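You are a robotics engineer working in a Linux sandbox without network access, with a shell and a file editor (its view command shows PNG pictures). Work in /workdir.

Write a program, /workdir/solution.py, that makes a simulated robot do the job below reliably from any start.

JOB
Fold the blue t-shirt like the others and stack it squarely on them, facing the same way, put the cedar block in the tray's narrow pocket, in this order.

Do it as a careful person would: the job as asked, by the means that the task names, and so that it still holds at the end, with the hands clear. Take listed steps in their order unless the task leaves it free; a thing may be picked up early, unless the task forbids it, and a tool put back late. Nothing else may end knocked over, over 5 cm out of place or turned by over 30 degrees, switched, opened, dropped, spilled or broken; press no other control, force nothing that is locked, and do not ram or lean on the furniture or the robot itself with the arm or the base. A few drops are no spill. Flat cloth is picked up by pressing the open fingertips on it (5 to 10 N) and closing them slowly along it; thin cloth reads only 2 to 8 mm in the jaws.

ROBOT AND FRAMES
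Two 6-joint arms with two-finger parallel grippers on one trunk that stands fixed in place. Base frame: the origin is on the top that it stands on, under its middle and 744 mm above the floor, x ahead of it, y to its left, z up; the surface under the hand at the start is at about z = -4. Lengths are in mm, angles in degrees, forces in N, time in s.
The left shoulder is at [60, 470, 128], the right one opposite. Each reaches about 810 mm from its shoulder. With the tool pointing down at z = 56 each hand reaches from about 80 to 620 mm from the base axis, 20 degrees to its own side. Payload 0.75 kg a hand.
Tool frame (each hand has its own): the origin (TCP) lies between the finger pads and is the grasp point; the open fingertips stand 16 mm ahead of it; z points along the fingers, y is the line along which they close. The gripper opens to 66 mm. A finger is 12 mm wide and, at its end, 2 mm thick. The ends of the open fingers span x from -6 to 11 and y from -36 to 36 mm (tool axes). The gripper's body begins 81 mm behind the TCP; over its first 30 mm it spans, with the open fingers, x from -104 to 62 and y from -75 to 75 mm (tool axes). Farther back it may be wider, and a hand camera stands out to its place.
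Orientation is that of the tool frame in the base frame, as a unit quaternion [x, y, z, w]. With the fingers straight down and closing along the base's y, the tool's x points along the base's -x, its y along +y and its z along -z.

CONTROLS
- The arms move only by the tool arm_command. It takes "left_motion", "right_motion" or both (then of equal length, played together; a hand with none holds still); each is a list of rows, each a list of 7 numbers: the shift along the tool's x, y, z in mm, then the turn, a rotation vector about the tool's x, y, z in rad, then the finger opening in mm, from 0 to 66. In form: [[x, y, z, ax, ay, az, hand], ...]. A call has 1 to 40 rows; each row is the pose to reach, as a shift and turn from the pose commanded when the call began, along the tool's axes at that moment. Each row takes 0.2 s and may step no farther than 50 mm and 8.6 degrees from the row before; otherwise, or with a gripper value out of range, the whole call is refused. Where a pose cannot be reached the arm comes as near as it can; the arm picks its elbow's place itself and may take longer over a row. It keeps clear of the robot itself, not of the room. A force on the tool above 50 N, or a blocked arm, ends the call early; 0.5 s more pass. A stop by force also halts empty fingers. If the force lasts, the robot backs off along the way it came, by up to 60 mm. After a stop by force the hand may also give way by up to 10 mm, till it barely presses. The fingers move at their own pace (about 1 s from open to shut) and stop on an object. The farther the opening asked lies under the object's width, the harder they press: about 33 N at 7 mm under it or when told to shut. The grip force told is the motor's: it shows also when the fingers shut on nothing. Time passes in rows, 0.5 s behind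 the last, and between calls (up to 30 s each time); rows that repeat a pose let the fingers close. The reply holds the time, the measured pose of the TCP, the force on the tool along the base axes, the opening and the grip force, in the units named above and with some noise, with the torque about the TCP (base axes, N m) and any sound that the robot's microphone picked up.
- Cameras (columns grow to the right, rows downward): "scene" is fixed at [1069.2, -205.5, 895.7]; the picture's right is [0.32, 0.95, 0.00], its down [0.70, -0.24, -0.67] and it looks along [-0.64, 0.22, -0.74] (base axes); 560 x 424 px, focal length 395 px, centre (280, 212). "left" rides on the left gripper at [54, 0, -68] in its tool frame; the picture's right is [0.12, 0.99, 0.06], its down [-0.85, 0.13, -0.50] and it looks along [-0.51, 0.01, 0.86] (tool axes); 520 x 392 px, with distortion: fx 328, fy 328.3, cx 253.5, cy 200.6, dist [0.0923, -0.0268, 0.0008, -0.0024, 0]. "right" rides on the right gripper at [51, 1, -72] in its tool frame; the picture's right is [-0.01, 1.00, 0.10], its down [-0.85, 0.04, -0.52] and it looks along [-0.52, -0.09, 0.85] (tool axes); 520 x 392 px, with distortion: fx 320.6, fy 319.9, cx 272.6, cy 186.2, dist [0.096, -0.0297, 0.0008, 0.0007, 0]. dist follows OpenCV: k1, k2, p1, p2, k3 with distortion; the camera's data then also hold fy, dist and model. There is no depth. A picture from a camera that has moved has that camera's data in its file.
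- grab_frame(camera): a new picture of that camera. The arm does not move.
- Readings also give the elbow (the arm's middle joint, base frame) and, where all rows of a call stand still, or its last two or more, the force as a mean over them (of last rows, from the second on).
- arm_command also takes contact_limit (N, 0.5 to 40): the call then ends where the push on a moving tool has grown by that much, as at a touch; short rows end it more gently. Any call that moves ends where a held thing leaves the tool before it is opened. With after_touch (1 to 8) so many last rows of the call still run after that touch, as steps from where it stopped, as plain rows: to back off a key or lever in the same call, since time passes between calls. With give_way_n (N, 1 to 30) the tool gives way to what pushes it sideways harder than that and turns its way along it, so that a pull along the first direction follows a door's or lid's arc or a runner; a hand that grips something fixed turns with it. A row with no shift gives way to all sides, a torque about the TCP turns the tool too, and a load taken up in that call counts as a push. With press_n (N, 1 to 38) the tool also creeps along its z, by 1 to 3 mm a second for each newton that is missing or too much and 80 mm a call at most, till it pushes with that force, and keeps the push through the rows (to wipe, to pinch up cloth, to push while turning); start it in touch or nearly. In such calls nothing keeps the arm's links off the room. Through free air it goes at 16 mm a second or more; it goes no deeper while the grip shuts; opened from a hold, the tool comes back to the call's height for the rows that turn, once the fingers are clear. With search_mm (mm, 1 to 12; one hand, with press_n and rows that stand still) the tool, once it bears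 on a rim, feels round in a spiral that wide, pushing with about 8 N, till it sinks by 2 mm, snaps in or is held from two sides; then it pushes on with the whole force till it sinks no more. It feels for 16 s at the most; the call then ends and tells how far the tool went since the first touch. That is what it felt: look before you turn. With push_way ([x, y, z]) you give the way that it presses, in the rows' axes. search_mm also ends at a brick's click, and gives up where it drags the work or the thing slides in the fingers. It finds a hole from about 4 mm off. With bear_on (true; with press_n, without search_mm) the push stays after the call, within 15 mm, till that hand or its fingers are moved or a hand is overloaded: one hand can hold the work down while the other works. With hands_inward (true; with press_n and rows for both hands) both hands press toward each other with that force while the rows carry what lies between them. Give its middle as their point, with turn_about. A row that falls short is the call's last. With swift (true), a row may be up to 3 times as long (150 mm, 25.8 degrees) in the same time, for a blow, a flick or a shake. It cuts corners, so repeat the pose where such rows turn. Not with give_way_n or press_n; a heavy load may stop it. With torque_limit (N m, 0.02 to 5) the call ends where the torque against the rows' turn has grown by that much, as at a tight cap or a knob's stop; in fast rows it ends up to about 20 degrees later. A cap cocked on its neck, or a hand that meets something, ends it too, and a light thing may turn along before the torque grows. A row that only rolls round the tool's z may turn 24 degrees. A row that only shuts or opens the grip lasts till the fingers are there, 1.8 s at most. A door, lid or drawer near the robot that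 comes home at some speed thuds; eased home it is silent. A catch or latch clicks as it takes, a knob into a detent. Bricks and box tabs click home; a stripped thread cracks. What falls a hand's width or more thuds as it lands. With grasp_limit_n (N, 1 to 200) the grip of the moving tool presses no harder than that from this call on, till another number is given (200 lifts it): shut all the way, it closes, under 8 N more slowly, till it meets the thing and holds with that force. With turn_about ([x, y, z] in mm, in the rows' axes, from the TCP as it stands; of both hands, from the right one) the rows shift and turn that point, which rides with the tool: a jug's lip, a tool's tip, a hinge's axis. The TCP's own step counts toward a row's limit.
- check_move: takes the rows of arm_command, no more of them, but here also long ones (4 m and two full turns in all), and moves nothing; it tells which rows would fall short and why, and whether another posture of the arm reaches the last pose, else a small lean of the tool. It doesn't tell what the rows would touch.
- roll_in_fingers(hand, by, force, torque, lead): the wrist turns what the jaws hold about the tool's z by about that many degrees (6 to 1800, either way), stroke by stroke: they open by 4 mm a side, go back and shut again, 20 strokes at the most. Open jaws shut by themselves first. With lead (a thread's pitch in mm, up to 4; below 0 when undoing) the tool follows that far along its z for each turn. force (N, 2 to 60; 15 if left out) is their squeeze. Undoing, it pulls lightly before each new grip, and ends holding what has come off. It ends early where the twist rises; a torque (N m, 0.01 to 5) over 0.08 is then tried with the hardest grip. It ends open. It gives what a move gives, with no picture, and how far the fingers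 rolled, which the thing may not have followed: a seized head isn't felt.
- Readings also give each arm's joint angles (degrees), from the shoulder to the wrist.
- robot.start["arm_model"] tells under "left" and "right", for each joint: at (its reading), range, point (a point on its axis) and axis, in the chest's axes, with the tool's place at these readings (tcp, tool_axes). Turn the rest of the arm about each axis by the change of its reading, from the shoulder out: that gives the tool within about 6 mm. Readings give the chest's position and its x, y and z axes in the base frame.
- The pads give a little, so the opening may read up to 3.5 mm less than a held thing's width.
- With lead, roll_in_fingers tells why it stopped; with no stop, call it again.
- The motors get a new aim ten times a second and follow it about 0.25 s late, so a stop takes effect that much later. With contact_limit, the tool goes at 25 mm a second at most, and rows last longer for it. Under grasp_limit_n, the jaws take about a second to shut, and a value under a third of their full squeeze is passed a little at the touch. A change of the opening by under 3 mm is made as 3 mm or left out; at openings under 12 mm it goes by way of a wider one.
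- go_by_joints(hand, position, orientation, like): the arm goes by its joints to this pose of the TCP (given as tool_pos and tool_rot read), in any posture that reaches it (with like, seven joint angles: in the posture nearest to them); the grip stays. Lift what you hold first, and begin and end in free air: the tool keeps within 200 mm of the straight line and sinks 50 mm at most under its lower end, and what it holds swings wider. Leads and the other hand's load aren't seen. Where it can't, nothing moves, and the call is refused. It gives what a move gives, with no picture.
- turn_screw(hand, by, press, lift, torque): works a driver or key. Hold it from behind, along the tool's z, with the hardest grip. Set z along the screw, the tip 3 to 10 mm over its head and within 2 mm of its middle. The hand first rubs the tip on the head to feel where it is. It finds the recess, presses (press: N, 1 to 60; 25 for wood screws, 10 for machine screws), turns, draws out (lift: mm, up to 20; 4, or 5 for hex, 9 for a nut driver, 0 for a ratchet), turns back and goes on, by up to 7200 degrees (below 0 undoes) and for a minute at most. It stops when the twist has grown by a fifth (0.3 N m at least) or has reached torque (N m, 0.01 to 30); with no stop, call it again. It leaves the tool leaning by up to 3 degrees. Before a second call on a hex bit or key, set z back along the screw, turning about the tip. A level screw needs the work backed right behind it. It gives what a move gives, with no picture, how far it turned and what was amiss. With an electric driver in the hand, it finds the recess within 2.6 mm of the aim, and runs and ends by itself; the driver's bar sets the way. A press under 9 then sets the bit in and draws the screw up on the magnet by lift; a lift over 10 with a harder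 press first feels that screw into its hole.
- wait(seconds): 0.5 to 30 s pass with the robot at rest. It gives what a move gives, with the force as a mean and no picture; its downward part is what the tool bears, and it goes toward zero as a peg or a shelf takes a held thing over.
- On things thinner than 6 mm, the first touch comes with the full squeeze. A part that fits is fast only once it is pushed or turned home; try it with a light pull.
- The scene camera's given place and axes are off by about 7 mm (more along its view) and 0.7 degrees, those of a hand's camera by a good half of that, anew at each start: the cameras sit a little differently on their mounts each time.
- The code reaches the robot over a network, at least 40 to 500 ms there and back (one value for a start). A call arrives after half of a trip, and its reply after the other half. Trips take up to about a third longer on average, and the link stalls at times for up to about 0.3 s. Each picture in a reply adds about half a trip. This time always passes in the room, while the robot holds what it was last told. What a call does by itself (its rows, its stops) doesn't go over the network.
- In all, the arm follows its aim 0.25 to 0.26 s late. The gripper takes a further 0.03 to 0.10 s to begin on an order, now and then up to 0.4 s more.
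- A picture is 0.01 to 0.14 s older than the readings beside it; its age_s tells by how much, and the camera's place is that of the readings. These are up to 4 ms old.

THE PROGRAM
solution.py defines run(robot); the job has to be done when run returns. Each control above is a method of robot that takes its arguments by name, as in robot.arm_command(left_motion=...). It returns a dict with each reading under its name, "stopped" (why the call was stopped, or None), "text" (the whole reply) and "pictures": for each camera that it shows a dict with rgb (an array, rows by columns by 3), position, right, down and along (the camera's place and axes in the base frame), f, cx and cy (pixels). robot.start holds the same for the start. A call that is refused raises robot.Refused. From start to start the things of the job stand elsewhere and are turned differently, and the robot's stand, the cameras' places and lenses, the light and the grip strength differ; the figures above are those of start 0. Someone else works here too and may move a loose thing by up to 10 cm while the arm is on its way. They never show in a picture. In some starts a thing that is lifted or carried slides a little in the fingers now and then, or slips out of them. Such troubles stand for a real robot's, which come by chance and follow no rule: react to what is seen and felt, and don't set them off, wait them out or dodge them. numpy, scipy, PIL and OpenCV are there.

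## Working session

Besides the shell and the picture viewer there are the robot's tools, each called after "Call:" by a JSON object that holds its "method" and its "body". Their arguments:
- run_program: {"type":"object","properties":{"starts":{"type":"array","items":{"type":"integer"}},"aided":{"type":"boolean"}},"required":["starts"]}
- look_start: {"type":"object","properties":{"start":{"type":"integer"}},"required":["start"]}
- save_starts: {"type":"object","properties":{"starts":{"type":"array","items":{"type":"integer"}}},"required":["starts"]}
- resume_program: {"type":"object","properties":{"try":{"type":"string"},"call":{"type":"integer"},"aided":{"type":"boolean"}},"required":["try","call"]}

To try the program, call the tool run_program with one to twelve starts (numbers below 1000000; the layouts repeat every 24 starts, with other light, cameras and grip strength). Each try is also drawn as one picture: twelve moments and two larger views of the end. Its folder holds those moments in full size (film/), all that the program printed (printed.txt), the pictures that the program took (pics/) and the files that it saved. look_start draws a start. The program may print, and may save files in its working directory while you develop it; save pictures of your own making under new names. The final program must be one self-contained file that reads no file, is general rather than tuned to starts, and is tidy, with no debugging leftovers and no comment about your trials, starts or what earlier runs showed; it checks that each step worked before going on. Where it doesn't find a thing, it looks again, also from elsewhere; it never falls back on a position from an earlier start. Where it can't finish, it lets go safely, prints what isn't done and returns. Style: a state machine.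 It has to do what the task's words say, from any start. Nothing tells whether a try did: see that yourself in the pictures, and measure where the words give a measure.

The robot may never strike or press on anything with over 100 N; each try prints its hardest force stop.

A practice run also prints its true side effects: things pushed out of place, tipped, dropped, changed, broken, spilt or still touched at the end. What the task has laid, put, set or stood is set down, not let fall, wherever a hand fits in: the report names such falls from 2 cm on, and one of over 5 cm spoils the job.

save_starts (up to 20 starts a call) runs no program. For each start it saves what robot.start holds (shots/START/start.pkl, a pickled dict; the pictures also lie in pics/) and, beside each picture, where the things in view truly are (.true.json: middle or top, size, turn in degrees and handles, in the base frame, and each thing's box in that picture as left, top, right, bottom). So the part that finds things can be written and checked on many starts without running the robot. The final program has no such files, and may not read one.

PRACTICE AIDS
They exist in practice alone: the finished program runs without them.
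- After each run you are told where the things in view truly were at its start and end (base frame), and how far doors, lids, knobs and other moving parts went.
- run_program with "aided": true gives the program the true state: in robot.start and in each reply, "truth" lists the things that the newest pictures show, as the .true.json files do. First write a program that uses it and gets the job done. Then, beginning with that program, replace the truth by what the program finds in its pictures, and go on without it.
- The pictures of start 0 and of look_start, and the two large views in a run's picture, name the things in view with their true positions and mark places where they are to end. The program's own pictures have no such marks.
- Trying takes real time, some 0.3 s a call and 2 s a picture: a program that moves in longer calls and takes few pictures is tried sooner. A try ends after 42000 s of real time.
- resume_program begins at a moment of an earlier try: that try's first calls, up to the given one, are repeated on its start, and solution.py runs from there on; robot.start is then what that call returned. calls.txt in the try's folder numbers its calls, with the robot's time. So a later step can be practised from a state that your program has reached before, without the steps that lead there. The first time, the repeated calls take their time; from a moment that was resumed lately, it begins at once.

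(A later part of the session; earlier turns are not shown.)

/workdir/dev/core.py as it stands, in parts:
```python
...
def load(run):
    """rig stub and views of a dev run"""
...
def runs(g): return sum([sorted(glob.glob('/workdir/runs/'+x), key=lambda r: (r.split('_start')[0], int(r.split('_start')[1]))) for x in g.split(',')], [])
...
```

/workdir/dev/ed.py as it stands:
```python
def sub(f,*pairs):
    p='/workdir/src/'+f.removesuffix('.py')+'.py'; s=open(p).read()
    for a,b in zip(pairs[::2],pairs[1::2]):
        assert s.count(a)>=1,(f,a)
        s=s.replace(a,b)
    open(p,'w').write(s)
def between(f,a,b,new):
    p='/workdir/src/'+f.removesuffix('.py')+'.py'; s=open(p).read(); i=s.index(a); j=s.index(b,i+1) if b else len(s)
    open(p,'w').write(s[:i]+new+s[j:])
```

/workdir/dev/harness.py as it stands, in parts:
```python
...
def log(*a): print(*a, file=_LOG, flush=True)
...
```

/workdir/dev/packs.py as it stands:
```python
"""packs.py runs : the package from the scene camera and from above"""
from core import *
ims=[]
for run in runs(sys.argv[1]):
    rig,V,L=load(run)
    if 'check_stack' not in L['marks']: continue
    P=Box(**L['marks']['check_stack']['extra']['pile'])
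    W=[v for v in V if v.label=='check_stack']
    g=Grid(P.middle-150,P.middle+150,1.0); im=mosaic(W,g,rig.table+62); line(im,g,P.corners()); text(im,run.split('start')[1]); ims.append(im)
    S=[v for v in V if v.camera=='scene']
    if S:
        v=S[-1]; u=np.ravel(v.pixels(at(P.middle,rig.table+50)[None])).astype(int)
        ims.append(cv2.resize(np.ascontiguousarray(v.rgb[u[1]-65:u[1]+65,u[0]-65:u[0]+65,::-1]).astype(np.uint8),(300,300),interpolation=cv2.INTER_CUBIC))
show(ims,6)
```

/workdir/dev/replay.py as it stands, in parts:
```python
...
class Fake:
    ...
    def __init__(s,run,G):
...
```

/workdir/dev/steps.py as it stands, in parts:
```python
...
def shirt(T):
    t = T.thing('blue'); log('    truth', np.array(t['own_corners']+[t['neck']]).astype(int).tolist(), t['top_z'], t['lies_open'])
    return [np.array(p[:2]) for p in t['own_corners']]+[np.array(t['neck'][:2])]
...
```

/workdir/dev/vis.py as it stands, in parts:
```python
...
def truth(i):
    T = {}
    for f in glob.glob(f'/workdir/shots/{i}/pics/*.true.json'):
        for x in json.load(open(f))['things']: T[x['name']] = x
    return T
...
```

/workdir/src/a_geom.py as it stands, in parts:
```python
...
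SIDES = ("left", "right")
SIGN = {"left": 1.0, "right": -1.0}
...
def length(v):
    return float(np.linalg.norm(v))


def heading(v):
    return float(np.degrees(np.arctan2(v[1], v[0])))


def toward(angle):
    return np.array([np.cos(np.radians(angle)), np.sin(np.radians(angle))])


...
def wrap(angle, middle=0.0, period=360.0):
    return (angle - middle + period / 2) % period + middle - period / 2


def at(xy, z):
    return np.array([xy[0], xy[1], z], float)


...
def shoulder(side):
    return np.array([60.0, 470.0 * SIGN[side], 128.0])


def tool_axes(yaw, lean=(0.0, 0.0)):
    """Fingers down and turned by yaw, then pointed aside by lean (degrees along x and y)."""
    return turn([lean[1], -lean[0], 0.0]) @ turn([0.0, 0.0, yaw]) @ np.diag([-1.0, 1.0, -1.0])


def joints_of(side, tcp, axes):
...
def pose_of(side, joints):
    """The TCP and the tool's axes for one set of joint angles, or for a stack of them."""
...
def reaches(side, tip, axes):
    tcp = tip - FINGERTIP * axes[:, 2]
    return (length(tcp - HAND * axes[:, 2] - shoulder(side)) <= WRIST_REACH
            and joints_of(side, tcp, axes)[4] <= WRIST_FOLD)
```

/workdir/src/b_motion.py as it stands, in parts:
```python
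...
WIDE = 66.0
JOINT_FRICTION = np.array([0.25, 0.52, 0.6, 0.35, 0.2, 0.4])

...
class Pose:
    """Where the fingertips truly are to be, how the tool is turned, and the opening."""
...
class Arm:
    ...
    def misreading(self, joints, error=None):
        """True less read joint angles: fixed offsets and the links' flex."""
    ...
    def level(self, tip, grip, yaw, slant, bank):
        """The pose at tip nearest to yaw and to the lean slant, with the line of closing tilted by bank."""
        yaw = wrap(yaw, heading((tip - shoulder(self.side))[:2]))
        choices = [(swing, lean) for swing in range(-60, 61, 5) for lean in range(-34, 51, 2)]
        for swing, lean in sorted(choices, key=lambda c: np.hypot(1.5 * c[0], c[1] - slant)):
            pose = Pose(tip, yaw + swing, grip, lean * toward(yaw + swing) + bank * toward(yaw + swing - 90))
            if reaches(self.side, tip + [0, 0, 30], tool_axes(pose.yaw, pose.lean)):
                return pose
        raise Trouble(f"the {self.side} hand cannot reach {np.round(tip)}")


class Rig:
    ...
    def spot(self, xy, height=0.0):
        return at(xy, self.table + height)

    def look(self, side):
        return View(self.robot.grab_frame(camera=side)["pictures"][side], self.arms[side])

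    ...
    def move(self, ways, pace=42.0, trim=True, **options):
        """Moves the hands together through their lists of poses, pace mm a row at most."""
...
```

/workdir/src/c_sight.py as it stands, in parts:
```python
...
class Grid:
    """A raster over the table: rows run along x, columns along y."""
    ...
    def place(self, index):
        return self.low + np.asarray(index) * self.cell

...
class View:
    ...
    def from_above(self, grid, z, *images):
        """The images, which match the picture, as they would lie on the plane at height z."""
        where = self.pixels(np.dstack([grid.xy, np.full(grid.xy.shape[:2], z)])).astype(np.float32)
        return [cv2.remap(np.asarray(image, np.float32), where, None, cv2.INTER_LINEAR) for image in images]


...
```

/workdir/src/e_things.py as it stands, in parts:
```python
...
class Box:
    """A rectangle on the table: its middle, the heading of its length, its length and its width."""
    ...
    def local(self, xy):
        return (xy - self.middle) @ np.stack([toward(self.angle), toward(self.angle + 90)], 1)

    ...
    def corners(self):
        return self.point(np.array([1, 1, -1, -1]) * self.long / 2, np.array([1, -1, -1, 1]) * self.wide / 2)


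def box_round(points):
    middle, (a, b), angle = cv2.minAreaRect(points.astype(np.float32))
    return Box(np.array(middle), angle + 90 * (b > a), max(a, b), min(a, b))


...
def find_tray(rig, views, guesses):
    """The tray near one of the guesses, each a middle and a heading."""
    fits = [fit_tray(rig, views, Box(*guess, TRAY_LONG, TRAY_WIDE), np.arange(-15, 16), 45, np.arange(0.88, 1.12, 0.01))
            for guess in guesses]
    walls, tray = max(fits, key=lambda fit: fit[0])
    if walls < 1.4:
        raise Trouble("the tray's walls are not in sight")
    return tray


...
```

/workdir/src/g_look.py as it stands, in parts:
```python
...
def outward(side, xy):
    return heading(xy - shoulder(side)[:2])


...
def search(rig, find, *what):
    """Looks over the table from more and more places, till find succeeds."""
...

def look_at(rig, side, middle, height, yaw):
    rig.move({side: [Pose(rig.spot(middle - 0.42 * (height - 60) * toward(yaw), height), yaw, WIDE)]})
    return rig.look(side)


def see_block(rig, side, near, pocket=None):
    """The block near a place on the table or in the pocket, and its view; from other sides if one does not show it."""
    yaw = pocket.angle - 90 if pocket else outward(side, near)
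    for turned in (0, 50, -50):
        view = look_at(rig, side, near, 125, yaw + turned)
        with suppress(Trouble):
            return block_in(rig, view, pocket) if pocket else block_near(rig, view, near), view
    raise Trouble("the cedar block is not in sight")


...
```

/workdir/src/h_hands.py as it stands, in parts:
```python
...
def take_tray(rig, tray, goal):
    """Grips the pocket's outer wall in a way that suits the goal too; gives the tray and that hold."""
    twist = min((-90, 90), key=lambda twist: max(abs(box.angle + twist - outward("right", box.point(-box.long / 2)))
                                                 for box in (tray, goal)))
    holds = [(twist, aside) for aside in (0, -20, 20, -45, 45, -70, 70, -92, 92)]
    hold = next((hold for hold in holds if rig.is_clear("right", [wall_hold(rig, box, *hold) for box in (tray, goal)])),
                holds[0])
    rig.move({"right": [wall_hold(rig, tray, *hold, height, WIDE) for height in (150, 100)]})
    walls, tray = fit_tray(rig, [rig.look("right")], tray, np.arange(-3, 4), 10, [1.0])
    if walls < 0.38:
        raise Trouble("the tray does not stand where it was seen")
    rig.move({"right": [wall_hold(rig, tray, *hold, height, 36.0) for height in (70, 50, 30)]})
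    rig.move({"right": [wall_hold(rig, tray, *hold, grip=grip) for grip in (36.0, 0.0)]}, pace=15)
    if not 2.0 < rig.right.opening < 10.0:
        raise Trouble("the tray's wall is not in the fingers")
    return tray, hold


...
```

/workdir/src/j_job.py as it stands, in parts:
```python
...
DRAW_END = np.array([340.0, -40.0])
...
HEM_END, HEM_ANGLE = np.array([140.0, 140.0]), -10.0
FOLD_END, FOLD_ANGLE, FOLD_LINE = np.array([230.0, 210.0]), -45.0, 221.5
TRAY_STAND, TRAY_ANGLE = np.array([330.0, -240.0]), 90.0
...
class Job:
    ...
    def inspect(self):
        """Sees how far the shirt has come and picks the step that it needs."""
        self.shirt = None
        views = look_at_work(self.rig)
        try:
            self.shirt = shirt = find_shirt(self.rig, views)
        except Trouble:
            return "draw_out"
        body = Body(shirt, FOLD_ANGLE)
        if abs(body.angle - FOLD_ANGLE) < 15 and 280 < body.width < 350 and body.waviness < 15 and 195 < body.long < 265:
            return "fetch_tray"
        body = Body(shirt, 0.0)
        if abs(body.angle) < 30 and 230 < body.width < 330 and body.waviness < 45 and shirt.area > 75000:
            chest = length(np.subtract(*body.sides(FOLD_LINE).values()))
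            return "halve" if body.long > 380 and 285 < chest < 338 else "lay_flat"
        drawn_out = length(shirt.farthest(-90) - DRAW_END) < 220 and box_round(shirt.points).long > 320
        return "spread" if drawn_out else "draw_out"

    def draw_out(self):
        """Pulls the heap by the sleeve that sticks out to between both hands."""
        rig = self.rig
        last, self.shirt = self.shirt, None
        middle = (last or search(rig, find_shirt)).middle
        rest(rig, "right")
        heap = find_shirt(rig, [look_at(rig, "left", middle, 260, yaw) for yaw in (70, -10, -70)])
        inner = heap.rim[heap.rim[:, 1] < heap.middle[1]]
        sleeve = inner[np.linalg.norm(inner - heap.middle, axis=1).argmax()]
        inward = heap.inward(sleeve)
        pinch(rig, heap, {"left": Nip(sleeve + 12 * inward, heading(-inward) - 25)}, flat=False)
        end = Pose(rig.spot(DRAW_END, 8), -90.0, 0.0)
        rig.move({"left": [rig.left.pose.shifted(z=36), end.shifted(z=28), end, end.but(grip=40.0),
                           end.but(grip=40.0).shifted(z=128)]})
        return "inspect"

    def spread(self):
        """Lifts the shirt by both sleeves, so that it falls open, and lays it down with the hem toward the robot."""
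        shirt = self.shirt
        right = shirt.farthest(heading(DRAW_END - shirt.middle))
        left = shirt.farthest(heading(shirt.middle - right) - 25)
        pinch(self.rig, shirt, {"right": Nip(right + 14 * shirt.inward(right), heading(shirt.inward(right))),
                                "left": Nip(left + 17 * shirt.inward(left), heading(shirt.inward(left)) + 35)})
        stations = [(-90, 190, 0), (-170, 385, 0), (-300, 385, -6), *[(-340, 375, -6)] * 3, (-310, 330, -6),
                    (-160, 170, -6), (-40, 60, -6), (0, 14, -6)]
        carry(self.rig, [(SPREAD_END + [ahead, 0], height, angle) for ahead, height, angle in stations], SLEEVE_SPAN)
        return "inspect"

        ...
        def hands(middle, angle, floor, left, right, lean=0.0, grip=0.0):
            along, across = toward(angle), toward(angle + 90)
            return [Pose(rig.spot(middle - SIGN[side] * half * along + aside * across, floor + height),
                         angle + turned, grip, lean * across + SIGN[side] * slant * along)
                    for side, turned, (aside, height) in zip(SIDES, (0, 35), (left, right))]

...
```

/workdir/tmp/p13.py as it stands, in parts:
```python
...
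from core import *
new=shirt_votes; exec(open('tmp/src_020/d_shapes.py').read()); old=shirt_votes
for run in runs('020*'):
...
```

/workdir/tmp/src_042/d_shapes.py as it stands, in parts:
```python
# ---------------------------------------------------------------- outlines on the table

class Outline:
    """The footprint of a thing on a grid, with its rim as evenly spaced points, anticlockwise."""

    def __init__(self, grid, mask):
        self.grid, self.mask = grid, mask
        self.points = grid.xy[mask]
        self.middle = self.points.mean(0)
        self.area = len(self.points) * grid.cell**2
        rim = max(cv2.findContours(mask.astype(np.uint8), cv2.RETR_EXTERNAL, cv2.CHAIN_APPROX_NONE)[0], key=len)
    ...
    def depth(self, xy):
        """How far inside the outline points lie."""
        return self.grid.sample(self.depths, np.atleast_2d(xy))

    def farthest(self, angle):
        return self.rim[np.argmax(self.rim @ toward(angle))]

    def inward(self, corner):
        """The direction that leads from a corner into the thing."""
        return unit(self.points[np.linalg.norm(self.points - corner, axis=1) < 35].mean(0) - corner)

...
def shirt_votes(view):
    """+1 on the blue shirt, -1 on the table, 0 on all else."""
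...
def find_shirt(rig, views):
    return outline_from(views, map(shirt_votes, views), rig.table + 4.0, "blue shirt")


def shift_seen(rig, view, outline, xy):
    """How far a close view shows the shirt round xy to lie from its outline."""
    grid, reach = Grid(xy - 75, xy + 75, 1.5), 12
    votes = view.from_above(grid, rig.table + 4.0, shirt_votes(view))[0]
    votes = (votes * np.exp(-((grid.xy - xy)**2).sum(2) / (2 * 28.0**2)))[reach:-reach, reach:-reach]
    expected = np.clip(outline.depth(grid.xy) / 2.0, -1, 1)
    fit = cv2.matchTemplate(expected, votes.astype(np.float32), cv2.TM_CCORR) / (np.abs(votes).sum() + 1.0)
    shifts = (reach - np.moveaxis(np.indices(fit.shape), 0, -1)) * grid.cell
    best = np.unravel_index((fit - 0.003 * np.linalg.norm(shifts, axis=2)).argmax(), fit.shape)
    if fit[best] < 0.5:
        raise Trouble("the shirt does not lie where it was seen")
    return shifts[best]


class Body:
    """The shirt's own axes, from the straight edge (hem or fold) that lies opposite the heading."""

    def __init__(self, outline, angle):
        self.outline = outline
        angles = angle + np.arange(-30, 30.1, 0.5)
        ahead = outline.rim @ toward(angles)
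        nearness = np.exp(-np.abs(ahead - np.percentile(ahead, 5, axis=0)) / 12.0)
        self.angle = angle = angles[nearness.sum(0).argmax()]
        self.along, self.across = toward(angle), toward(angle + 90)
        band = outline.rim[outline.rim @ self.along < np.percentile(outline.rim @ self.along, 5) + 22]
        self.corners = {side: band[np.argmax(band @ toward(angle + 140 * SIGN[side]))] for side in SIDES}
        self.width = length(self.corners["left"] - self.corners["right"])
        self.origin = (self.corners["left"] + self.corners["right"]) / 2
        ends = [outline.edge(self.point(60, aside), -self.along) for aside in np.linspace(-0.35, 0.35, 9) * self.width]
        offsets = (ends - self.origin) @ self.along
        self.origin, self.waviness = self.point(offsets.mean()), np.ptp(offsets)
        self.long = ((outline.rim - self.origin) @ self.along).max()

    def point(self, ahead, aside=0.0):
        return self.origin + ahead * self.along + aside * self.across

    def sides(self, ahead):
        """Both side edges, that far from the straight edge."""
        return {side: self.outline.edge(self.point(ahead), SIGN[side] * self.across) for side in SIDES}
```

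View /workdir/tmp/v.png

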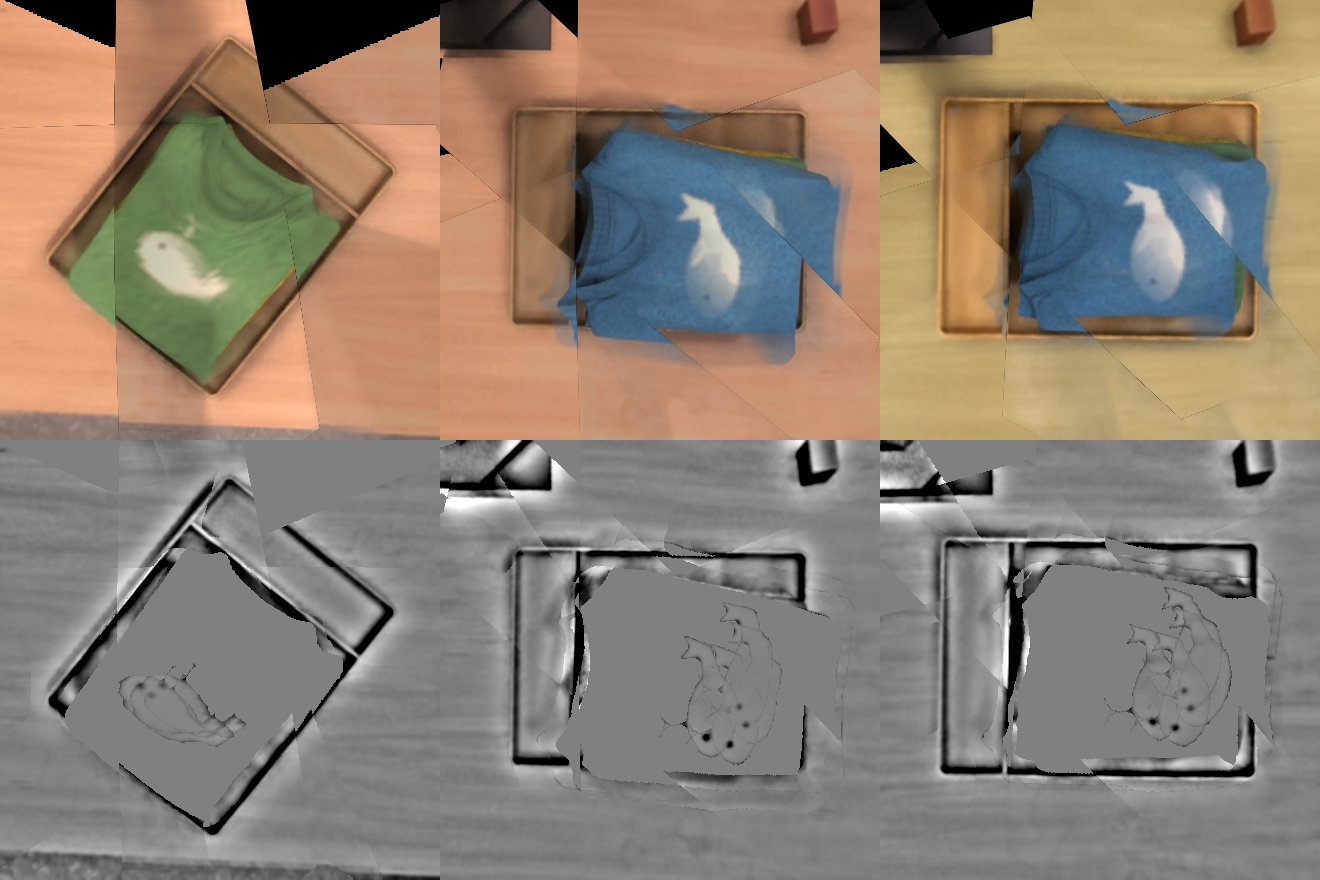

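```bash
cd /workdir/dev && cat > x8.py <<'EOF'
from core import *
import core
for R in (580,590,598):
  core.WRIST_REACH=R
  for p in ((677,147),(668,165),(690,280),(660,245)):
    out=[]
    for yaw in (-25,-40,-55,-70):
        for lean in range(0,60):
            ax=tool_axes(yaw,lean*toward(yaw))
            if reaches('left',at(p,35),ax): out.append((yaw,lean,joints_of('left',at(p,-10)-16*ax[:,2],ax)[[1,2,4]].round().tolist())); break
    print(R,p,out)
for run in runs('041*,034*'):
    rig,V,L=load(run)
    for k in L['marks']:
        if not k.startswith('draw_out'): continue
        W=[v for v in V if v.label==k]; o=find_shirt(rig,W[-4:-1]); t=next(v.truth['blue whale t-shirt'] for v in W if 'blue whale t-shirt' in v.truth)
        inner = o.rim[o.rim[:, 1] < o.middle[1]]; s = inner[np.linalg.norm(inner - o.middle, axis=1).argmax()]
        c=np.array(t['own_corners'][2][:2]); B=Box(c,heading(c-t['centre'][:2]),0,0)
        d=np.linalg.norm(inner - o.middle, axis=1); second=d[np.linalg.norm(inner-s,axis=1)>60].max()
        print(run[-8:],k,int(length(c-shoulder('left')[:2])),B.local(s).round(),round(wrap(heading(-o.inward(s))-B.angle)),round(d.max()),round(second),[r['left_grip_width'] for n,l,kw,r in L['calls'] if 'press_n' in kw and l=='draw_out'])
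EOF
python3 x8.py
```

```text
580 (677, 147) [(-25, 35, [56.0, 49.0, 40.0]), (-40, 36, [57.0, 48.0, 41.0]), (-55, 41, [58.0, 48.0, 43.0]), (-70, 55, [63.0, 46.0, 50.0])]
580 (668, 165) [(-25, 31, [55.0, 50.0, 44.0]), (-40, 32, [55.0, 50.0, 45.0]), (-55, 36, [56.0, 49.0, 47.0]), (-70, 47, [60.0, 48.0, 52.0])]
580 (690, 280) [(-25, 25, [54.0, 50.0, 51.0]), (-40, 27, [54.0, 50.0, 53.0]), (-55, 32, [56.0, 48.0, 55.0]), (-70, 48, [60.0, 47.0, 61.0])]
580 (660, 245) [(-25, 20, [53.0, 50.0, 57.0]), (-40, 21, [53.0, 50.0, 58.0]), (-55, 25, [54.0, 50.0, 58.0]), (-70, 33, [56.0, 49.0, 61.0])]
590 (677, 147) [(-25, 32, [59.0, 42.0, 47.0]), (-40, 33, [59.0, 42.0, 47.0]), (-55, 37, [60.0, 41.0, 49.0]), (-70, 49, [64.0, 40.0, 53.0])]
590 (668, 165) [(-25, 28, [57.0, 44.0, 51.0]), (-40, 29, [57.0, 44.0, 51.0]), (-55, 32, [59.0, 42.0, 53.0]), (-70, 41, [62.0, 41.0, 57.0])]
590 (690, 280) [(-25, 22, [56.0, 44.0, 58.0]), (-40, 24, [57.0, 44.0, 58.0]), (-55, 28, [58.0, 42.0, 61.0]), (-70, 41, [61.0, 42.0, 64.0])]
590 (660, 245) [(-25, 17, [56.0, 44.0, 63.0]), (-40, 18, [56.0, 43.0, 64.0]), (-55, 21, [56.0, 44.0, 64.0]), (-70, 28, [58.0, 43.0, 65.0])]
598 (677, 147) [(-25, 30, [61.0, 37.0, 52.0]), (-40, 31, [61.0, 37.0, 52.0]), (-55, 35, [62.0, 37.0, 53.0]), (-70, 44, [66.0, 34.0, 57.0])]
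598 (668, 165) [(-25, 25, [61.0, 36.0, 58.0]), (-40, 26, [61.0, 37.0, 58.0]), (-55, 29, [62.0, 36.0, 59.0]), (-70, 37, [64.0, 35.0, 61.0])]
598 (690, 280) [(-25, 20, [59.0, 39.0, 63.0]), (-40, 21, [60.0, 37.0, 65.0]), (-55, 25, [61.0, 36.0, 66.0]), (-70, 36, [63.0, 36.0, 67.0])]
598 (660, 245) [(-25, 15, [59.0, 38.0, 68.0]), (-40, 16, [59.0, 38.0, 68.0]), (-55, 18, [59.0, 37.0, 70.0]), (-70, 24, [60.0, 37.0, 70.0])]
start120 draw_out 621 [19. -0.] -7 127 101 [6.5]
start126 draw_out 415 [16.  3.] -5 124 104 [4.3]
start129 draw_out 440 [20.  3.] -5 126 101 [4.8]
start131 draw_out 682 [-108. -110.] -99 117 116 [0.0, 6.2]
start131 draw_out+ 682 [24. -1.] -9 118 111 [0.0, 6.2]
start132 draw_out 597 [20.  0.] -6 126 103 [4.4]
start133 draw_out 497 [32.  0.] -8 126 102 [4.4]
start135 draw_out 551 [15.  5.] -6 126 102 [4.8]
start137 draw_out 614 [31. -3.] -11 127 103 [6.3]
start139 draw_out 375 [25.  4.] -5 126 102 [4.1]
start140 draw_out 407 [25.  0.] -4 127 109 [4.9]
start141 draw_out 634 [18.  4.] -5 125 103 [6.3]
_start97 draw_out 616 [17.  2.] -6 125 101 [6.5]
_start98 draw_out 562 [4. 0.] -1 126 101 [4.3]
_start99 draw_out 421 [30.  4.] -7 125 102 [4.4]
start100 draw_out 537 [16. -2.] -6 126 103 [4.3]
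start101 draw_out 508 [30.  1.] -6 126 104 [4.1]
start103 draw_out 654 [15.  4.] -4 126 103 [7.0]
start104 draw_out 443 [20.  4.] -6 127 103 [4.6]
start106 draw_out 320 [21. -0.] -6 127 102 [4.1]
start110 draw_out 621 [23. 10.] 4 127 113 [5.9]
start114 draw_out 558 [20. 12.] -1 127 104 [4.3]
start117 draw_out 634 [17.  4.] -4 126 103 [5.8]
start119 draw_out 299 [21.  9.] 2 129 119 [4.6]
```

```bash
cd /workdir/runs; for st in draw_out spread lay_flat halve stack; do echo $st; cat 041*/dev.txt 034*/dev.txt | grep -A2 -E "\] $st .*press_n" | grep -E "^    [lr] " | python3 -c "
import sys,re,numpy as np
D={'l':[],'r':[]}
for l in sys.stdin:
    D[l.split()[0]].append(round(np.hypot(*map(float,re.search(r'lean=\[(.*?)\]',l)[1].split()))))
for k in D: print(k,sorted(D[k]))"; done
```

```text
draw_out
l [0, 0, 0, 0, 0, 0, 0, 0, 0, 0, 0, 0, 0, 0, 8, 22, 30, 30, 32, 34, 34, 34, 36, 48]
r []
spread
l [0, 0, 0, 0, 0, 0, 0, 0, 0, 0, 0, 0, 0, 0, 0, 0, 0, 0, 6, 6, 14, 14, 17, 18]
r [0, 0, 0, 0, 0, 0, 0, 0, 0, 0, 0, 0, 0, 0, 0, 0, 0, 0, 0, 0, 0, 0, 0, 0]
lay_flat
l [0, 0, 0, 0, 0, 0, 0, 0, 0, 0, 0, 0, 0, 0, 0, 0, 0, 0, 0, 0, 0, 0, 0]
r [0, 0, 0, 0, 0, 0, 0, 0, 0, 0, 0, 0, 0, 0, 0, 0, 0, 0, 0, 0, 0, 2, 2]
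halve
l [0, 0, 0, 0, 0, 0, 0, 0, 0, 0, 0, 0, 0, 0, 0, 0, 0, 0, 0, 0, 0, 0, 0]
r [0, 0, 0, 0, 0, 0, 0, 0, 0, 0, 0, 0, 0, 0, 0, 0, 0, 0, 0, 0, 0, 0, 0]
stack
l [18, 18, 18, 18, 18, 18, 18, 18, 18, 18, 18, 18, 18, 18, 18, 18, 18, 18, 18, 18, 18, 18, 18]
r [7, 7, 7, 7, 7, 7, 7, 7, 7, 7, 7, 7, 7, 7, 7, 7, 7, 7, 7, 7, 7, 7, 7]
```

```bash
cd /workdir/dev && grep -h "!! TROUBLE" ../runs/0[234]*/dev.txt | cut -c1-80 | sort | uniq -c | sort -rn | head -30; cat > x8.py <<'EOF'
from core import *
def fitv(rig, view, outline, xy):
    grid, reach = Grid(xy - 75, xy + 75, 1.5), 12
    votes = view.from_above(grid, rig.table + 4.0, shirt_votes(view))[0]
    votes = (votes * np.exp(-((grid.xy - xy)**2).sum(2) / (2 * 28.0**2)))[reach:-reach, reach:-reach]
    expected = np.clip(outline.depth(grid.xy) / 2.0, -1, 1)
    fit = cv2.matchTemplate(expected, votes.astype(np.float32), cv2.TM_CCORR) / (np.abs(votes).sum() + 1.0)
    return f'{fit.max():.2f}/{np.abs(votes).sum():.0f}'
for run in runs('041*,034*'):
    rig,V,L=load(run); out=[]
    for k,m in L['marks'].items():
        W=[v for v in V if v.label==k]
        if k.startswith('draw_out'): o=find_shirt(rig,W[-4:-1]); W=W[-1:]
        elif k.startswith('stack'): o=find_shirt(rig,W[:6]); W=W[6:]
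        elif k.rstrip('+') in('spread','lay_flat','halve'):
            v=m['extra']['shirt']; o=Outline(Grid(v[0], v[0]+(np.array(v[3])-.5)*v[1], v[1]), np.unpackbits(v[2])[:np.prod(v[3])].reshape(v[3]) > 0)
        else: continue
        out.append(k[:3])
        for v in W:
            tcp,ax=pose_of(v.camera,v.joints+v.arm.misreading(v.joints)); out.append(fitv(rig,v,o,(tcp+16*ax[:,2])[:2]))
    print(run[-3:],*out)
EOF
python3 x8.py
```

```text
     12 !! TROUBLE place_block the tray's walls are not in sight
     11 !! TROUBLE return_tray the tray's walls are not in sight
     10 !! TROUBLE park_block the cedar block is not in sight
      7 !! TROUBLE place_block the block is not in the fingers
      7 !! TROUBLE check_stack the blue shirt does not show its front
      5 !! TROUBLE return_tray the tray does not stand where it was seen
      4 !! TROUBLE fetch_tray a move ended early: out of reach
      4 !! TROUBLE draw_out the left hand did not catch the cloth
      3 !! TROUBLE return_tray a move ended early: stopped in row 4 (right hand): the fo
      2 !! TROUBLE stack a move ended early: stopped in row 1 (left hand): the held thin
      2 !! TROUBLE spread the left hand did not catch the cloth
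      2 !! TROUBLE spread the left hand cannot reach [807.  27.   1.]
      2 !! TROUBLE spread a move ended early: out of reach
      2 !! TROUBLE return_tray a move ended early: stopped in row 8 (right hand): the fo
      2 !! TROUBLE fetch_tray a move ended early: stopped in row 8 (right hand): the hel
      2 !! TROUBLE fetch_tray a move ended early: stopped in row 6 (right hand): the hel
      2 !! TROUBLE fetch_tray a move ended early: stopped in row 5 (right hand): the hel
      2 !! TROUBLE draw_out the shirt does not lie where it was seen
      2 !! TROUBLE check_stack the tray's walls are not in sight
      2 !! TROUBLE check_stack the shirt does not lie squarely on the pile
      1 !! TROUBLE stack a move ended early: stopped in row 1 (right hand): the held thi
      1 !! TROUBLE spread the shirt does not lie where it was seen
      1 !! TROUBLE spread the right hand did not catch the cloth
      1 !! TROUBLE spread a move ended early: stopped in row 18 (right hand): the held t
      1 !! TROUBLE return_tray the tray's wall is not in the fingers
      1 !! TROUBLE return_tray a move ended early: stopped in row 7 (right hand): the fo
      1 !! TROUBLE return_tray a move ended early: stopped in row 6 (right hand): the fo
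      1 !! TROUBLE return_tray a move ended early: stopped in row 5 (right hand): the fo
      1 !! TROUBLE return_tray a move ended early: stopped in row 4 (right hand): the he
      1 !! TROUBLE return_tray a move ended early: stopped in row 3 (right hand): the fo
120 dra 0.92/1435 spr 0.94/1874 0.93/1576 lay 0.98/1934 0.98/1901 hal 0.99/1931 0.99/1875 sta 0.99/1806 0.96/1899
126 dra 0.95/1917 spr 0.94/1927 0.97/1919 lay 0.97/1913 0.98/1941 hal 0.98/1926 0.98/1945 sta 0.99/1821 0.98/1931
129 dra 0.96/1873 spr 0.93/1956 0.91/1902 lay 0.97/1943 0.98/1966 hal 0.99/1945 0.98/1966 sta 0.99/1826 0.96/1948
131 dra 0.88/1856 dra 0.77/1065 spr 0.95/1916 0.97/1926 lay 0.98/1919 0.98/1945 hal 0.99/1922 0.98/1944 sta 0.99/1785 0.96/1939
132 dra 0.95/1697 spr 0.95/1807 0.95/1931 lay 0.97/1898 0.98/1847 hal 0.99/1912 0.98/1851 sta 0.99/1774 0.94/1830
133 dra 0.96/1894 spr 0.97/1833 0.98/1901 lay 0.98/1899 0.98/1873 hal 0.99/1901 0.98/1872 sta 0.98/1797 0.98/1885
135 dra 0.97/1874 spr 0.94/1594 0.98/1879 lay 0.98/1890 0.97/1607 hal 0.98/1882 0.98/1608 sta 0.98/1749 0.96/1600
137 dra 0.94/1767 spr 0.97/1939 0.96/1928 lay 0.98/1960 0.98/1979 hal 0.98/1965 0.98/1974 sta 1.00/1876 0.97/1964
139 dra 0.96/1892 spr 0.94/1668 0.93/1874 lay 0.97/1885 0.97/1650 hal 0.99/1900 0.98/1679 sta 1.00/1689 0.96/1697
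140 dra 0.95/1475 spr 0.95/1812 0.97/1677 lay 0.98/1634 0.98/1824 hal 0.98/1674 0.98/1814 sta 0.99/1349 0.95/1823
141 dra 0.93/1540 spr 0.97/1814 0.97/1909 lay 0.97/1899 0.98/1828 hal 0.98/1905 0.98/1820 sta 1.00/1736 0.97/1818
142
t97 dra 0.94/1457 spr 0.93/1868 0.95/1938 lay 0.98/1942 0.98/1887 hal 0.98/1944 0.98/1887 sta 0.99/1865 0.97/1884
t98 dra 0.96/1837 spr 0.95/1779 0.98/1908 lay 0.97/1905 0.98/1812 hal 0.98/1927 0.98/1769 sta 0.99/1768 0.97/1810
t99 dra 0.96/1878 spr 0.96/1702 0.97/1929 lay 0.98/1938 0.98/1707 hal 0.99/1945 0.98/1723 sta 0.99/1813 0.96/1712
100 dra 0.96/1839 spr 0.96/1696 0.97/1852 lay 0.98/1840 0.98/1711 hal 0.98/1824 0.98/1719 sta 0.99/1666 0.98/1711
101 dra 0.96/1832 spr 0.94/1889 0.98/1848 lay 0.98/1827 0.98/1899 hal 0.99/1844 0.99/1899 sta 0.99/1667 0.97/1898
103 dra 0.93/1514 spr 0.93/1781 0.98/1913 lay 0.97/1917 0.97/1838 hal 0.98/1916 0.98/1850 sta 0.99/1788 0.98/1827
104 dra 0.96/1969 spr 0.97/1939 0.93/1943 lay 0.98/1971 0.97/1961 hal 0.98/1983 0.99/1929 sta 0.99/1913 0.96/1957
106 dra 0.96/1891 spr 0.94/1928 0.94/1880 lay 0.98/1880 0.98/1943 hal 0.99/1904 0.99/1953 sta 0.99/1718 0.97/1945
110 dra 0.97/898 spr 0.94/1825 0.94/1901 lay 0.98/1727 0.98/1834 hal 0.99/1728 0.99/1833 sta 1.00/1451 0.98/1834
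114 dra 0.96/1888 spr 0.91/1888 0.94/1927 lay 0.98/1914 0.97/1886 hal 0.99/1941 0.99/1886 sta 0.99/1815 0.95/1877
117 dra 0.93/1447 spr 0.97/1813 0.98/1918 lay 0.97/1923 0.98/1815 hal 0.98/1925 0.98/1827 sta 0.99/1766 0.99/1818
119 dra 0.97/1658 spr 0.96/1836 0.78/1677 spr 0.96/1839 0.74/1673 lay 0.98/1665 0.98/1855 hal 0.98/1668 0.99/1866 sta 1.00/1371 0.98/1847
```

```bash
cd /workdir && (for s in 1008 1009 1010 1011 1014; do timeout 280 python3 dev/replay.py 042_start$s; done) & (cd /workdir; for s in 1015 1016 1018; do timeout 280 python3 dev/replay.py 042_start$s; done); wait; cd /workdir/dev; cat > outl.py <<'EOF'
"""cache of all inspected outlines"""
from core import *
f='/workdir/tmp/outl.pkl'; C=pickle.load(open(f,'rb')) if os.path.exists(f) else {}
def un(v): return Outline(Grid(v[0], v[0]+(np.array(v[3])-.5)*v[1], v[1]), np.unpackbits(v[2])[:np.prod(v[3])].reshape(v[3]) > 0)
if __name__=='__main__':
  for run in runs(sys.argv[1]):
    if not os.path.exists(run+'/log.pkl'): continue
    L=pickle.load(open(run+'/log.pkl','rb')); K=list(L['marks'])
    for a,b,c in zip(K,K[1:],K[2:]):
        v=L['marks'][c]['extra'].get('shirt')
        if b.startswith('inspect') and v is not None: C[run.split('/')[-1],a,c]=v
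  pickle.dump(C,open(f,'wb')); print(len(C))
EOF
python3 outl.py '033*,034*,041*,042*'; cat > x8.py <<'EOF'
from outl import *
D={}
for (run,a,c),v in C.items():
    o=un(v); k=a.rstrip('+')+'>'+c.rstrip('+')
    if c.startswith('spread'):
        r=o.farthest(heading(DRAW_END-o.middle)); ang=wrap(heading(np.linalg.eigh(np.cov(o.points.T))[1][:,1]),-90,180)
        D.setdefault(k,[]).append([length(r-o.farthest(ang)),ang,length(o.farthest(-90)-DRAW_END),box_round(o.points).long,o.area/1e3]); continue
    B=Body(o,-45 if a.startswith('halve') else 0)
    D.setdefault(k,[]).append([(B.corners['left']-o.middle)@B.across,(B.corners['right']-o.middle)@B.across,B.angle,B.width,B.waviness,B.long,o.area/1e3,length(np.subtract(*B.sides(FOLD_LINE).values()))])
for k,v in D.items(): print(k,len(v)); print(np.percentile(v,[0,10,50,90,100],axis=0).round() if len(v)>4 else np.round(v))
EOF
python3 x8.py
```

```text
/workdir/runs/042_start1008
Done.
/workdir/runs/042_start1015
Done.
/workdir/runs/042_start1016
Done.
/workdir/runs/042_start1009
Done.
/workdir/runs/042_start1010
Done.
/workdir/runs/042_start1018
Done.
/workdir/runs/042_start1011
Done.
/workdir/runs/042_start1014
Done.
184
draw_out>spread 45
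[[   0. -138.    1.  328.   37.]
 [   0. -133.    1.  349.   42.]
 [   1. -112.    4.  382.   48.]
 [  13.  -94.    8.  400.   60.]
 [  24.  -89.   11.  430.   69.]]
spread>lay_flat 46
[[  69. -182.  -20.  251.    2.  291.   86.  328.]
 [ 126. -152.   -2.  267.    3.  301.   91.  341.]
 [ 132. -142.    6.  276.    5.  327.   96.  362.]
 [ 142. -135.    8.  285.    9.  337.  101.  396.]
 [ 149. -130.   10.  297.   13.  350.  103.  444.]]
lay_flat>halve 45
[[ 121. -154.  -12.  255.    2.  411.  125.  301.]
 [ 127. -150.  -12.  270.    2.  419.  130.  311.]
 [ 143. -143.  -11.  286.    3.  428.  134.  315.]
 [ 148. -138.  -10.  295.    6.  436.  140.  321.]
 [ 156. -129.   -9.  306.   10.  443.  143.  323.]]
halve>fetch_tray 44
[[ 148. -174.  -50.  307.    0.  214.   71.    0.]
 [ 154. -162.  -46.  310.    1.  216.   72.    0.]
 [ 159. -157.  -45.  316.    3.  219.   75.    0.]
 [ 164. -151.  -44.  320.    4.  224.   78.    0.]
 [ 169. -148.  -43.  333.    8.  227.   82.  285.]]
spread>spread 3
[[   2. -131.   10.  385.   48.]
 [   2. -131.   10.  390.   48.]
 [   1.  -93.    0.  419.   46.]]
halve>spread 1
[[ 141. -136.   80.  483.   81.]]
```

```bash
cd /workdir/dev && python3 - <<'EOF'
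from ed import *
sub('d_shapes','''        self.corners = {side: band[np.argmax(band @ toward(angle + 140 * SIGN[side]))] for side in SIDES}
''','''        ahead, aside = (band - outline.middle) @ self.along, (band - outline.middle) @ self.across
        self.corners = {side: band[np.argmin(ahead + 0.84 * np.abs(aside - SIGN[side] * BODY_ROOM))] for side in SIDES}
''','''# ---------------------------------------------------------------- outlines on the table
''','''# ---------------------------------------------------------------- outlines on the table

BODY_ROOM = 170.0  # cloth that lies farther aside than this is a sleeve

''','''    fit = cv2.matchTemplate(expected, votes.astype(np.float32), cv2.TM_CCORR) / (np.abs(votes).sum() + 1.0)
''','''    fit = (cv2.matchTemplate(expected, votes.astype(np.float32), cv2.TM_CCORR) + 150) / (np.abs(votes).sum() + 150)
''','''fit[best] < 0.5''','''fit[best] < 0.55''','''    """How far a close view shows the shirt round xy to lie from its outline."""''','''    """How far a close view shows the shirt round xy to lie from its outline; nothing if it does not show that place."""''')
sub('e_things','walls < 1.4','walls < 0.85')
sub('h_hands','walls < 0.38','walls < 0.3')
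sub('b_motion','''        choices = [(swing, lean) for swing in range(-60, 61, 5) for lean in range(-34, 51, 2)]
        for swing, lean in sorted(choices, key=lambda c: np.hypot(1.5 * c[0], c[1] - slant)):
''','''        choices = product(range(-75, 76, 5), range(-34, 51, 2))
        for swing, lean in sorted(choices, key=lambda c: np.hypot(1.5 * c[0], c[1] - slant) + 8 * max(c[1] - LOW_CAMERA, 0)):
''','''JOINT_FRICTION =''','''LOW_CAMERA = 34.0  # the lean from which a hand's camera comes down on the cloth
JOINT_FRICTION =''')
between('g_look','def look_at(','def see_block','''def look_at(rig, side, middle, height, yaw):
    """A view of a place; where that is far off, the hand leans about it till it is within reach."""
    for lean in np.outer(range(60), toward(outward(side, middle))):
        axes = tool_axes(yaw, lean)
        tip = rig.spot(middle) + axes @ [0.42 * (height - 60), 0, -height]
        if reaches(side, tip, axes):
            break
    rig.move({side: [Pose(tip, yaw, WIDE, lean)]})
    return rig.look(side)


''')
sub('j_job','''        inner = heap.rim[heap.rim[:, 1] < heap.middle[1]]
        sleeve = inner[np.linalg.norm(inner - heap.middle, axis=1).argmax()]
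''','''        sleeve = heap.rim[np.linalg.norm(heap.rim - heap.middle + [15, -40], axis=1).argmax()]
''','''        """Pulls the heap by the sleeve that sticks out to between both hands."""''','''        """Pulls the heap by the sleeve that sticks out on its right to between both hands."""''',
'''        right = shirt.farthest(heading(DRAW_END - shirt.middle))
''','''        drawn = length(shirt.farthest(-90) - DRAW_END) < 40
        right = shirt.farthest(heading(DRAW_END - shirt.middle) if drawn else wrap(box_round(shirt.points).angle, -90, 180))
''')
EOF
sed -i 's/^class Outline:/class Outline:/' ../src/d_shapes.py; head -8 ../src/d_shapes.py; tail -3 ../src/d_shapes.py; python3 x8.py | tail -28;  cat > x7.py <<'EOF'
from outl import *
B=Body(un(C['042_start1012','halve','spread+']),-45); print(B.width,B.corners,B.angle,B.waviness)
EOF
python3 x7.py; python3 packs.py '042*'
```

```text
# ---------------------------------------------------------------- outlines on the table

BODY_ROOM = 170.0  # cloth that lies farther aside than this is a sleeve


class Outline:
    """The footprint of a thing on a grid, with its rim as evenly spaced points, anticlockwise."""

    def sides(self, ahead):
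        """Both side edges, that far from the straight edge."""
        return {side: self.outline.edge(self.point(ahead), SIGN[side] * self.across) for side in SIDES}
 [   0. -133.    1.  349.   42.]
 [   1. -112.    4.  382.   48.]
 [  13.  -94.    8.  400.   60.]
 [  24.  -89.   11.  430.   69.]]
spread>lay_flat 46
[[  69. -169.  -20.  238.    2.  291.   86.  328.]
 [ 126. -152.   -2.  267.    3.  301.   91.  341.]
 [ 132. -142.    6.  276.    5.  327.   96.  362.]
 [ 142. -135.    8.  286.    9.  337.  101.  396.]
 [ 149. -130.   10.  297.   12.  351.  103.  444.]]
lay_flat>halve 45
[[ 121. -154.  -12.  255.    2.  411.  125.  301.]
 [ 127. -150.  -12.  270.    2.  419.  130.  311.]
 [ 143. -143.  -11.  286.    3.  428.  134.  315.]
 [ 148. -138.  -10.  295.    6.  436.  140.  321.]
 [ 156. -129.   -9.  306.   10.  443.  143.  323.]]
halve>fetch_tray 44
[[ 148. -165.  -50.  307.    0.  214.   71.    0.]
 [ 154. -161.  -46.  310.    1.  216.   72.    0.]
 [ 159. -157.  -45.  316.    3.  219.   75.    0.]
 [ 164. -151.  -44.  320.    4.  224.   78.    0.]
 [ 169. -148.  -43.  322.    8.  227.   82.  284.]]
spread>spread 3
[[   2. -131.   10.  385.   48.]
 [   2. -131.   10.  390.   48.]
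 [   1.  -93.    0.  419.   46.]]
halve>spread 1
[[ 141. -136.   80.  483.   81.]]
314.47448284565723 {'left': array([349.5, 313.5]), 'right': array([120.4,  98.1])} -47.5 4.00000000000004Traceback (most recent call last):
  File "/workdir/dev/packs.py", line 5, in <module>
    rig,V,L=load(run)
            ~~~~^^^^^
  File "/workdir/dev/core.py", line 14, in load
    L = pickle.load(open(run+'/log.pkl', 'rb')); arms = {}
                    ~~~~^^^^^^^^^^^^^^^^^^^^^^
FileNotFoundError: [Errno 2] No such file or directory: '/workdir/runs/042_start1017/log.pkl'
```

View /workdir/tmp/v.png

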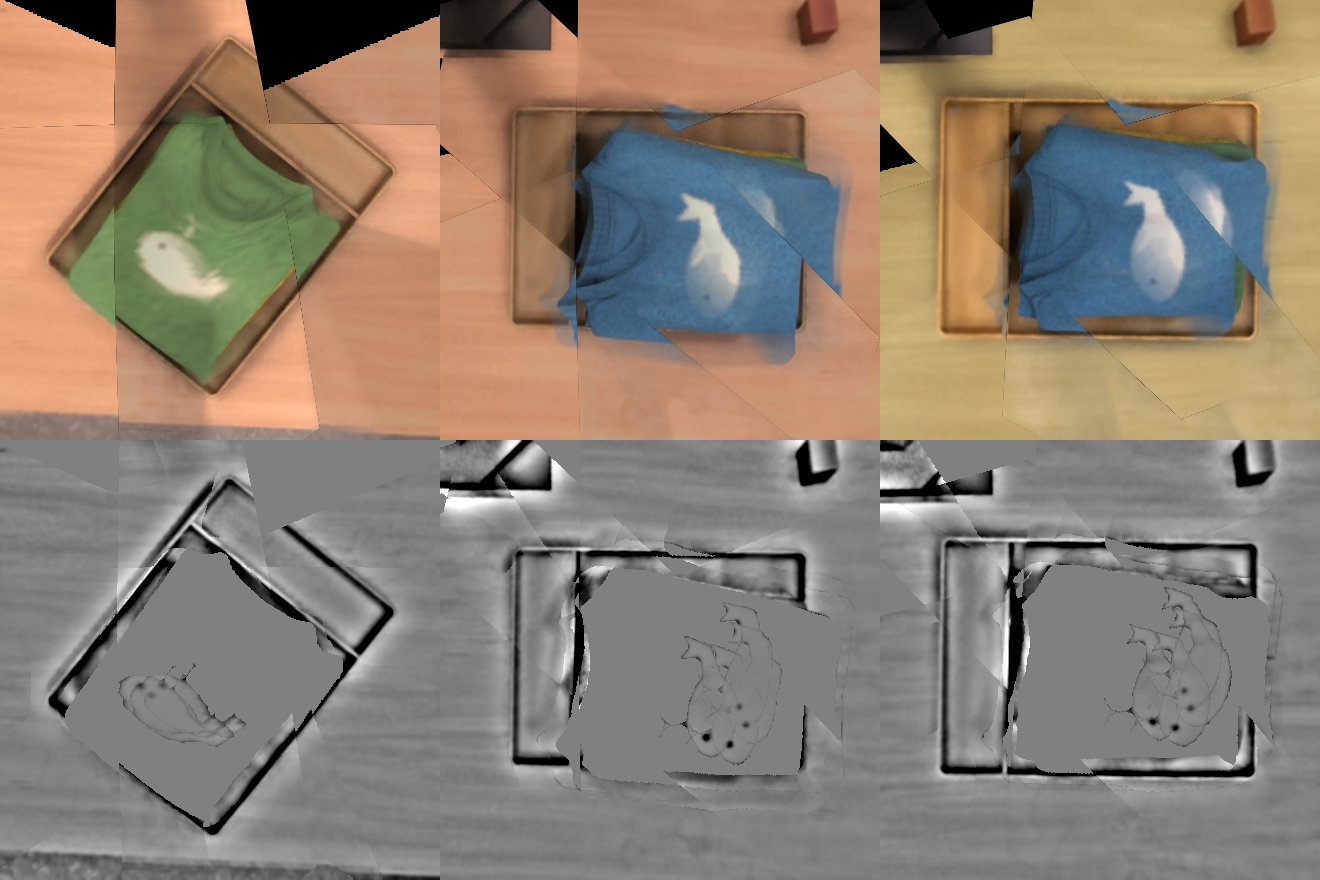

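```bash
cd /workdir/dev && python3 - <<'EOF'
from ed import *
sub('d_shapes','''
BODY_ROOM = 170.0  # cloth that lies farther aside than this is a sleeve

''','','SIGN[side] * BODY_ROOM','SIGN[side] * room','def __init__(self, outline, angle):','def __init__(self, outline, angle, room=250.0):',
'''that lies opposite the heading."""''','''that lies opposite the heading.

    Its corners lie no farther aside than room; what lies beyond is a sleeve.
    """''')
sub('j_job','Body(shirt, FOLD_ANGLE)','Body(shirt, FOLD_ANGLE, FOLD_ROOM)','FOLD_END, FOLD_ANGLE, FOLD_LINE = np.array([230.0, 210.0]), -45.0, 221.5','FOLD_END, FOLD_ANGLE = np.array([230.0, 210.0]), -45.0\nFOLD_LINE, FOLD_ROOM = 221.5, 170.0')
open('/workdir/src/d_shapes.py','a').write('\n\n')
EOF
cd ..; sed -n 58,80p runs/042_start1017/calls.txt | tr '\n' ';'; timeout 280 python3 dev/replay.py 042_start1017 66; grep -E "^==|~ (block|find_b|crow)|!!" runs/042_start1017/dev.txt | head -20; cd dev; python3 packs.py '042*'
```

```text
58 71.2 s arm_command;59 72.9 s arm_command;60 73.0 s grab_frame;61 73.9 s arm_command;62 73.9 s grab_frame;63 74.2 s check_move;64 76.4 s arm_command;65 76.4 s grab_frame;66 78.2 s arm_command;67 79.7 s arm_command;68 81.3 s arm_command;69 82.3 s arm_command;70 84.5 s arm_command;71 85.2 s arm_command;72 86.6 s arm_command;73 86.6 s grab_frame;74 86.7 s grab_frame;75 90.2 s arm_command;76 90.2 s grab_frame;77 90.3 s grab_frame;78 94.4 s arm_command;79 99.0 s arm_command;80 99.0 s grab_frame;/workdir/runs/042_start1017
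diverged at 72 grab_frame
== gauge 0
== survey 44
== park_block 54
    ~ find_block Box([251.1 303.5] 9.5° 44x33)
    ~ block_near Box([252.  303.8] 10.3° 42x32)
    ~ block_near Box([252.  303.9] 10.3° 43x32)
    ~ crowding 0.0
    ~ crowding 0.0
    ~ block_near Box([251.8 305.5] 10.6° 41x31)
```

```bash
cd /workdir; timeout 280 python3 dev/replay.py 042_start1017 67; grep -E "^==|~ (block|find_b|crow)|!!" runs/042_start1017/dev.txt | sed -n 9,22p; cd dev; python3 packs.py '042*' && echo ok
```

```text
/workdir/runs/042_start1017
park_block: the block is not in the fingers
Done.
    ~ block_near Box([251.8 305.5] 10.6° 41x31)
!! TROUBLE park_block the block is not in the fingers
== park_block+ 71
    ~ find_block TROUBLE the cedar block is not in sight
    ~ find_block Box([169.1 306.4] 11.3° 45x35)
    ~ block_near Box([169.5 308.7] 10.8° 43x32)
    ~ block_near Box([169.9 309. ] 11.3° 43x33)
    ~ crowding 0.0
    ~ crowding 0.0
    ~ block_near Box([169.7 309.7] 11.3° 41x31)
    ~ block_near Box([132.7 -84.2] 7.9° 42x32)
== draw_out 93
== inspect 109
== spread 118
ok
```

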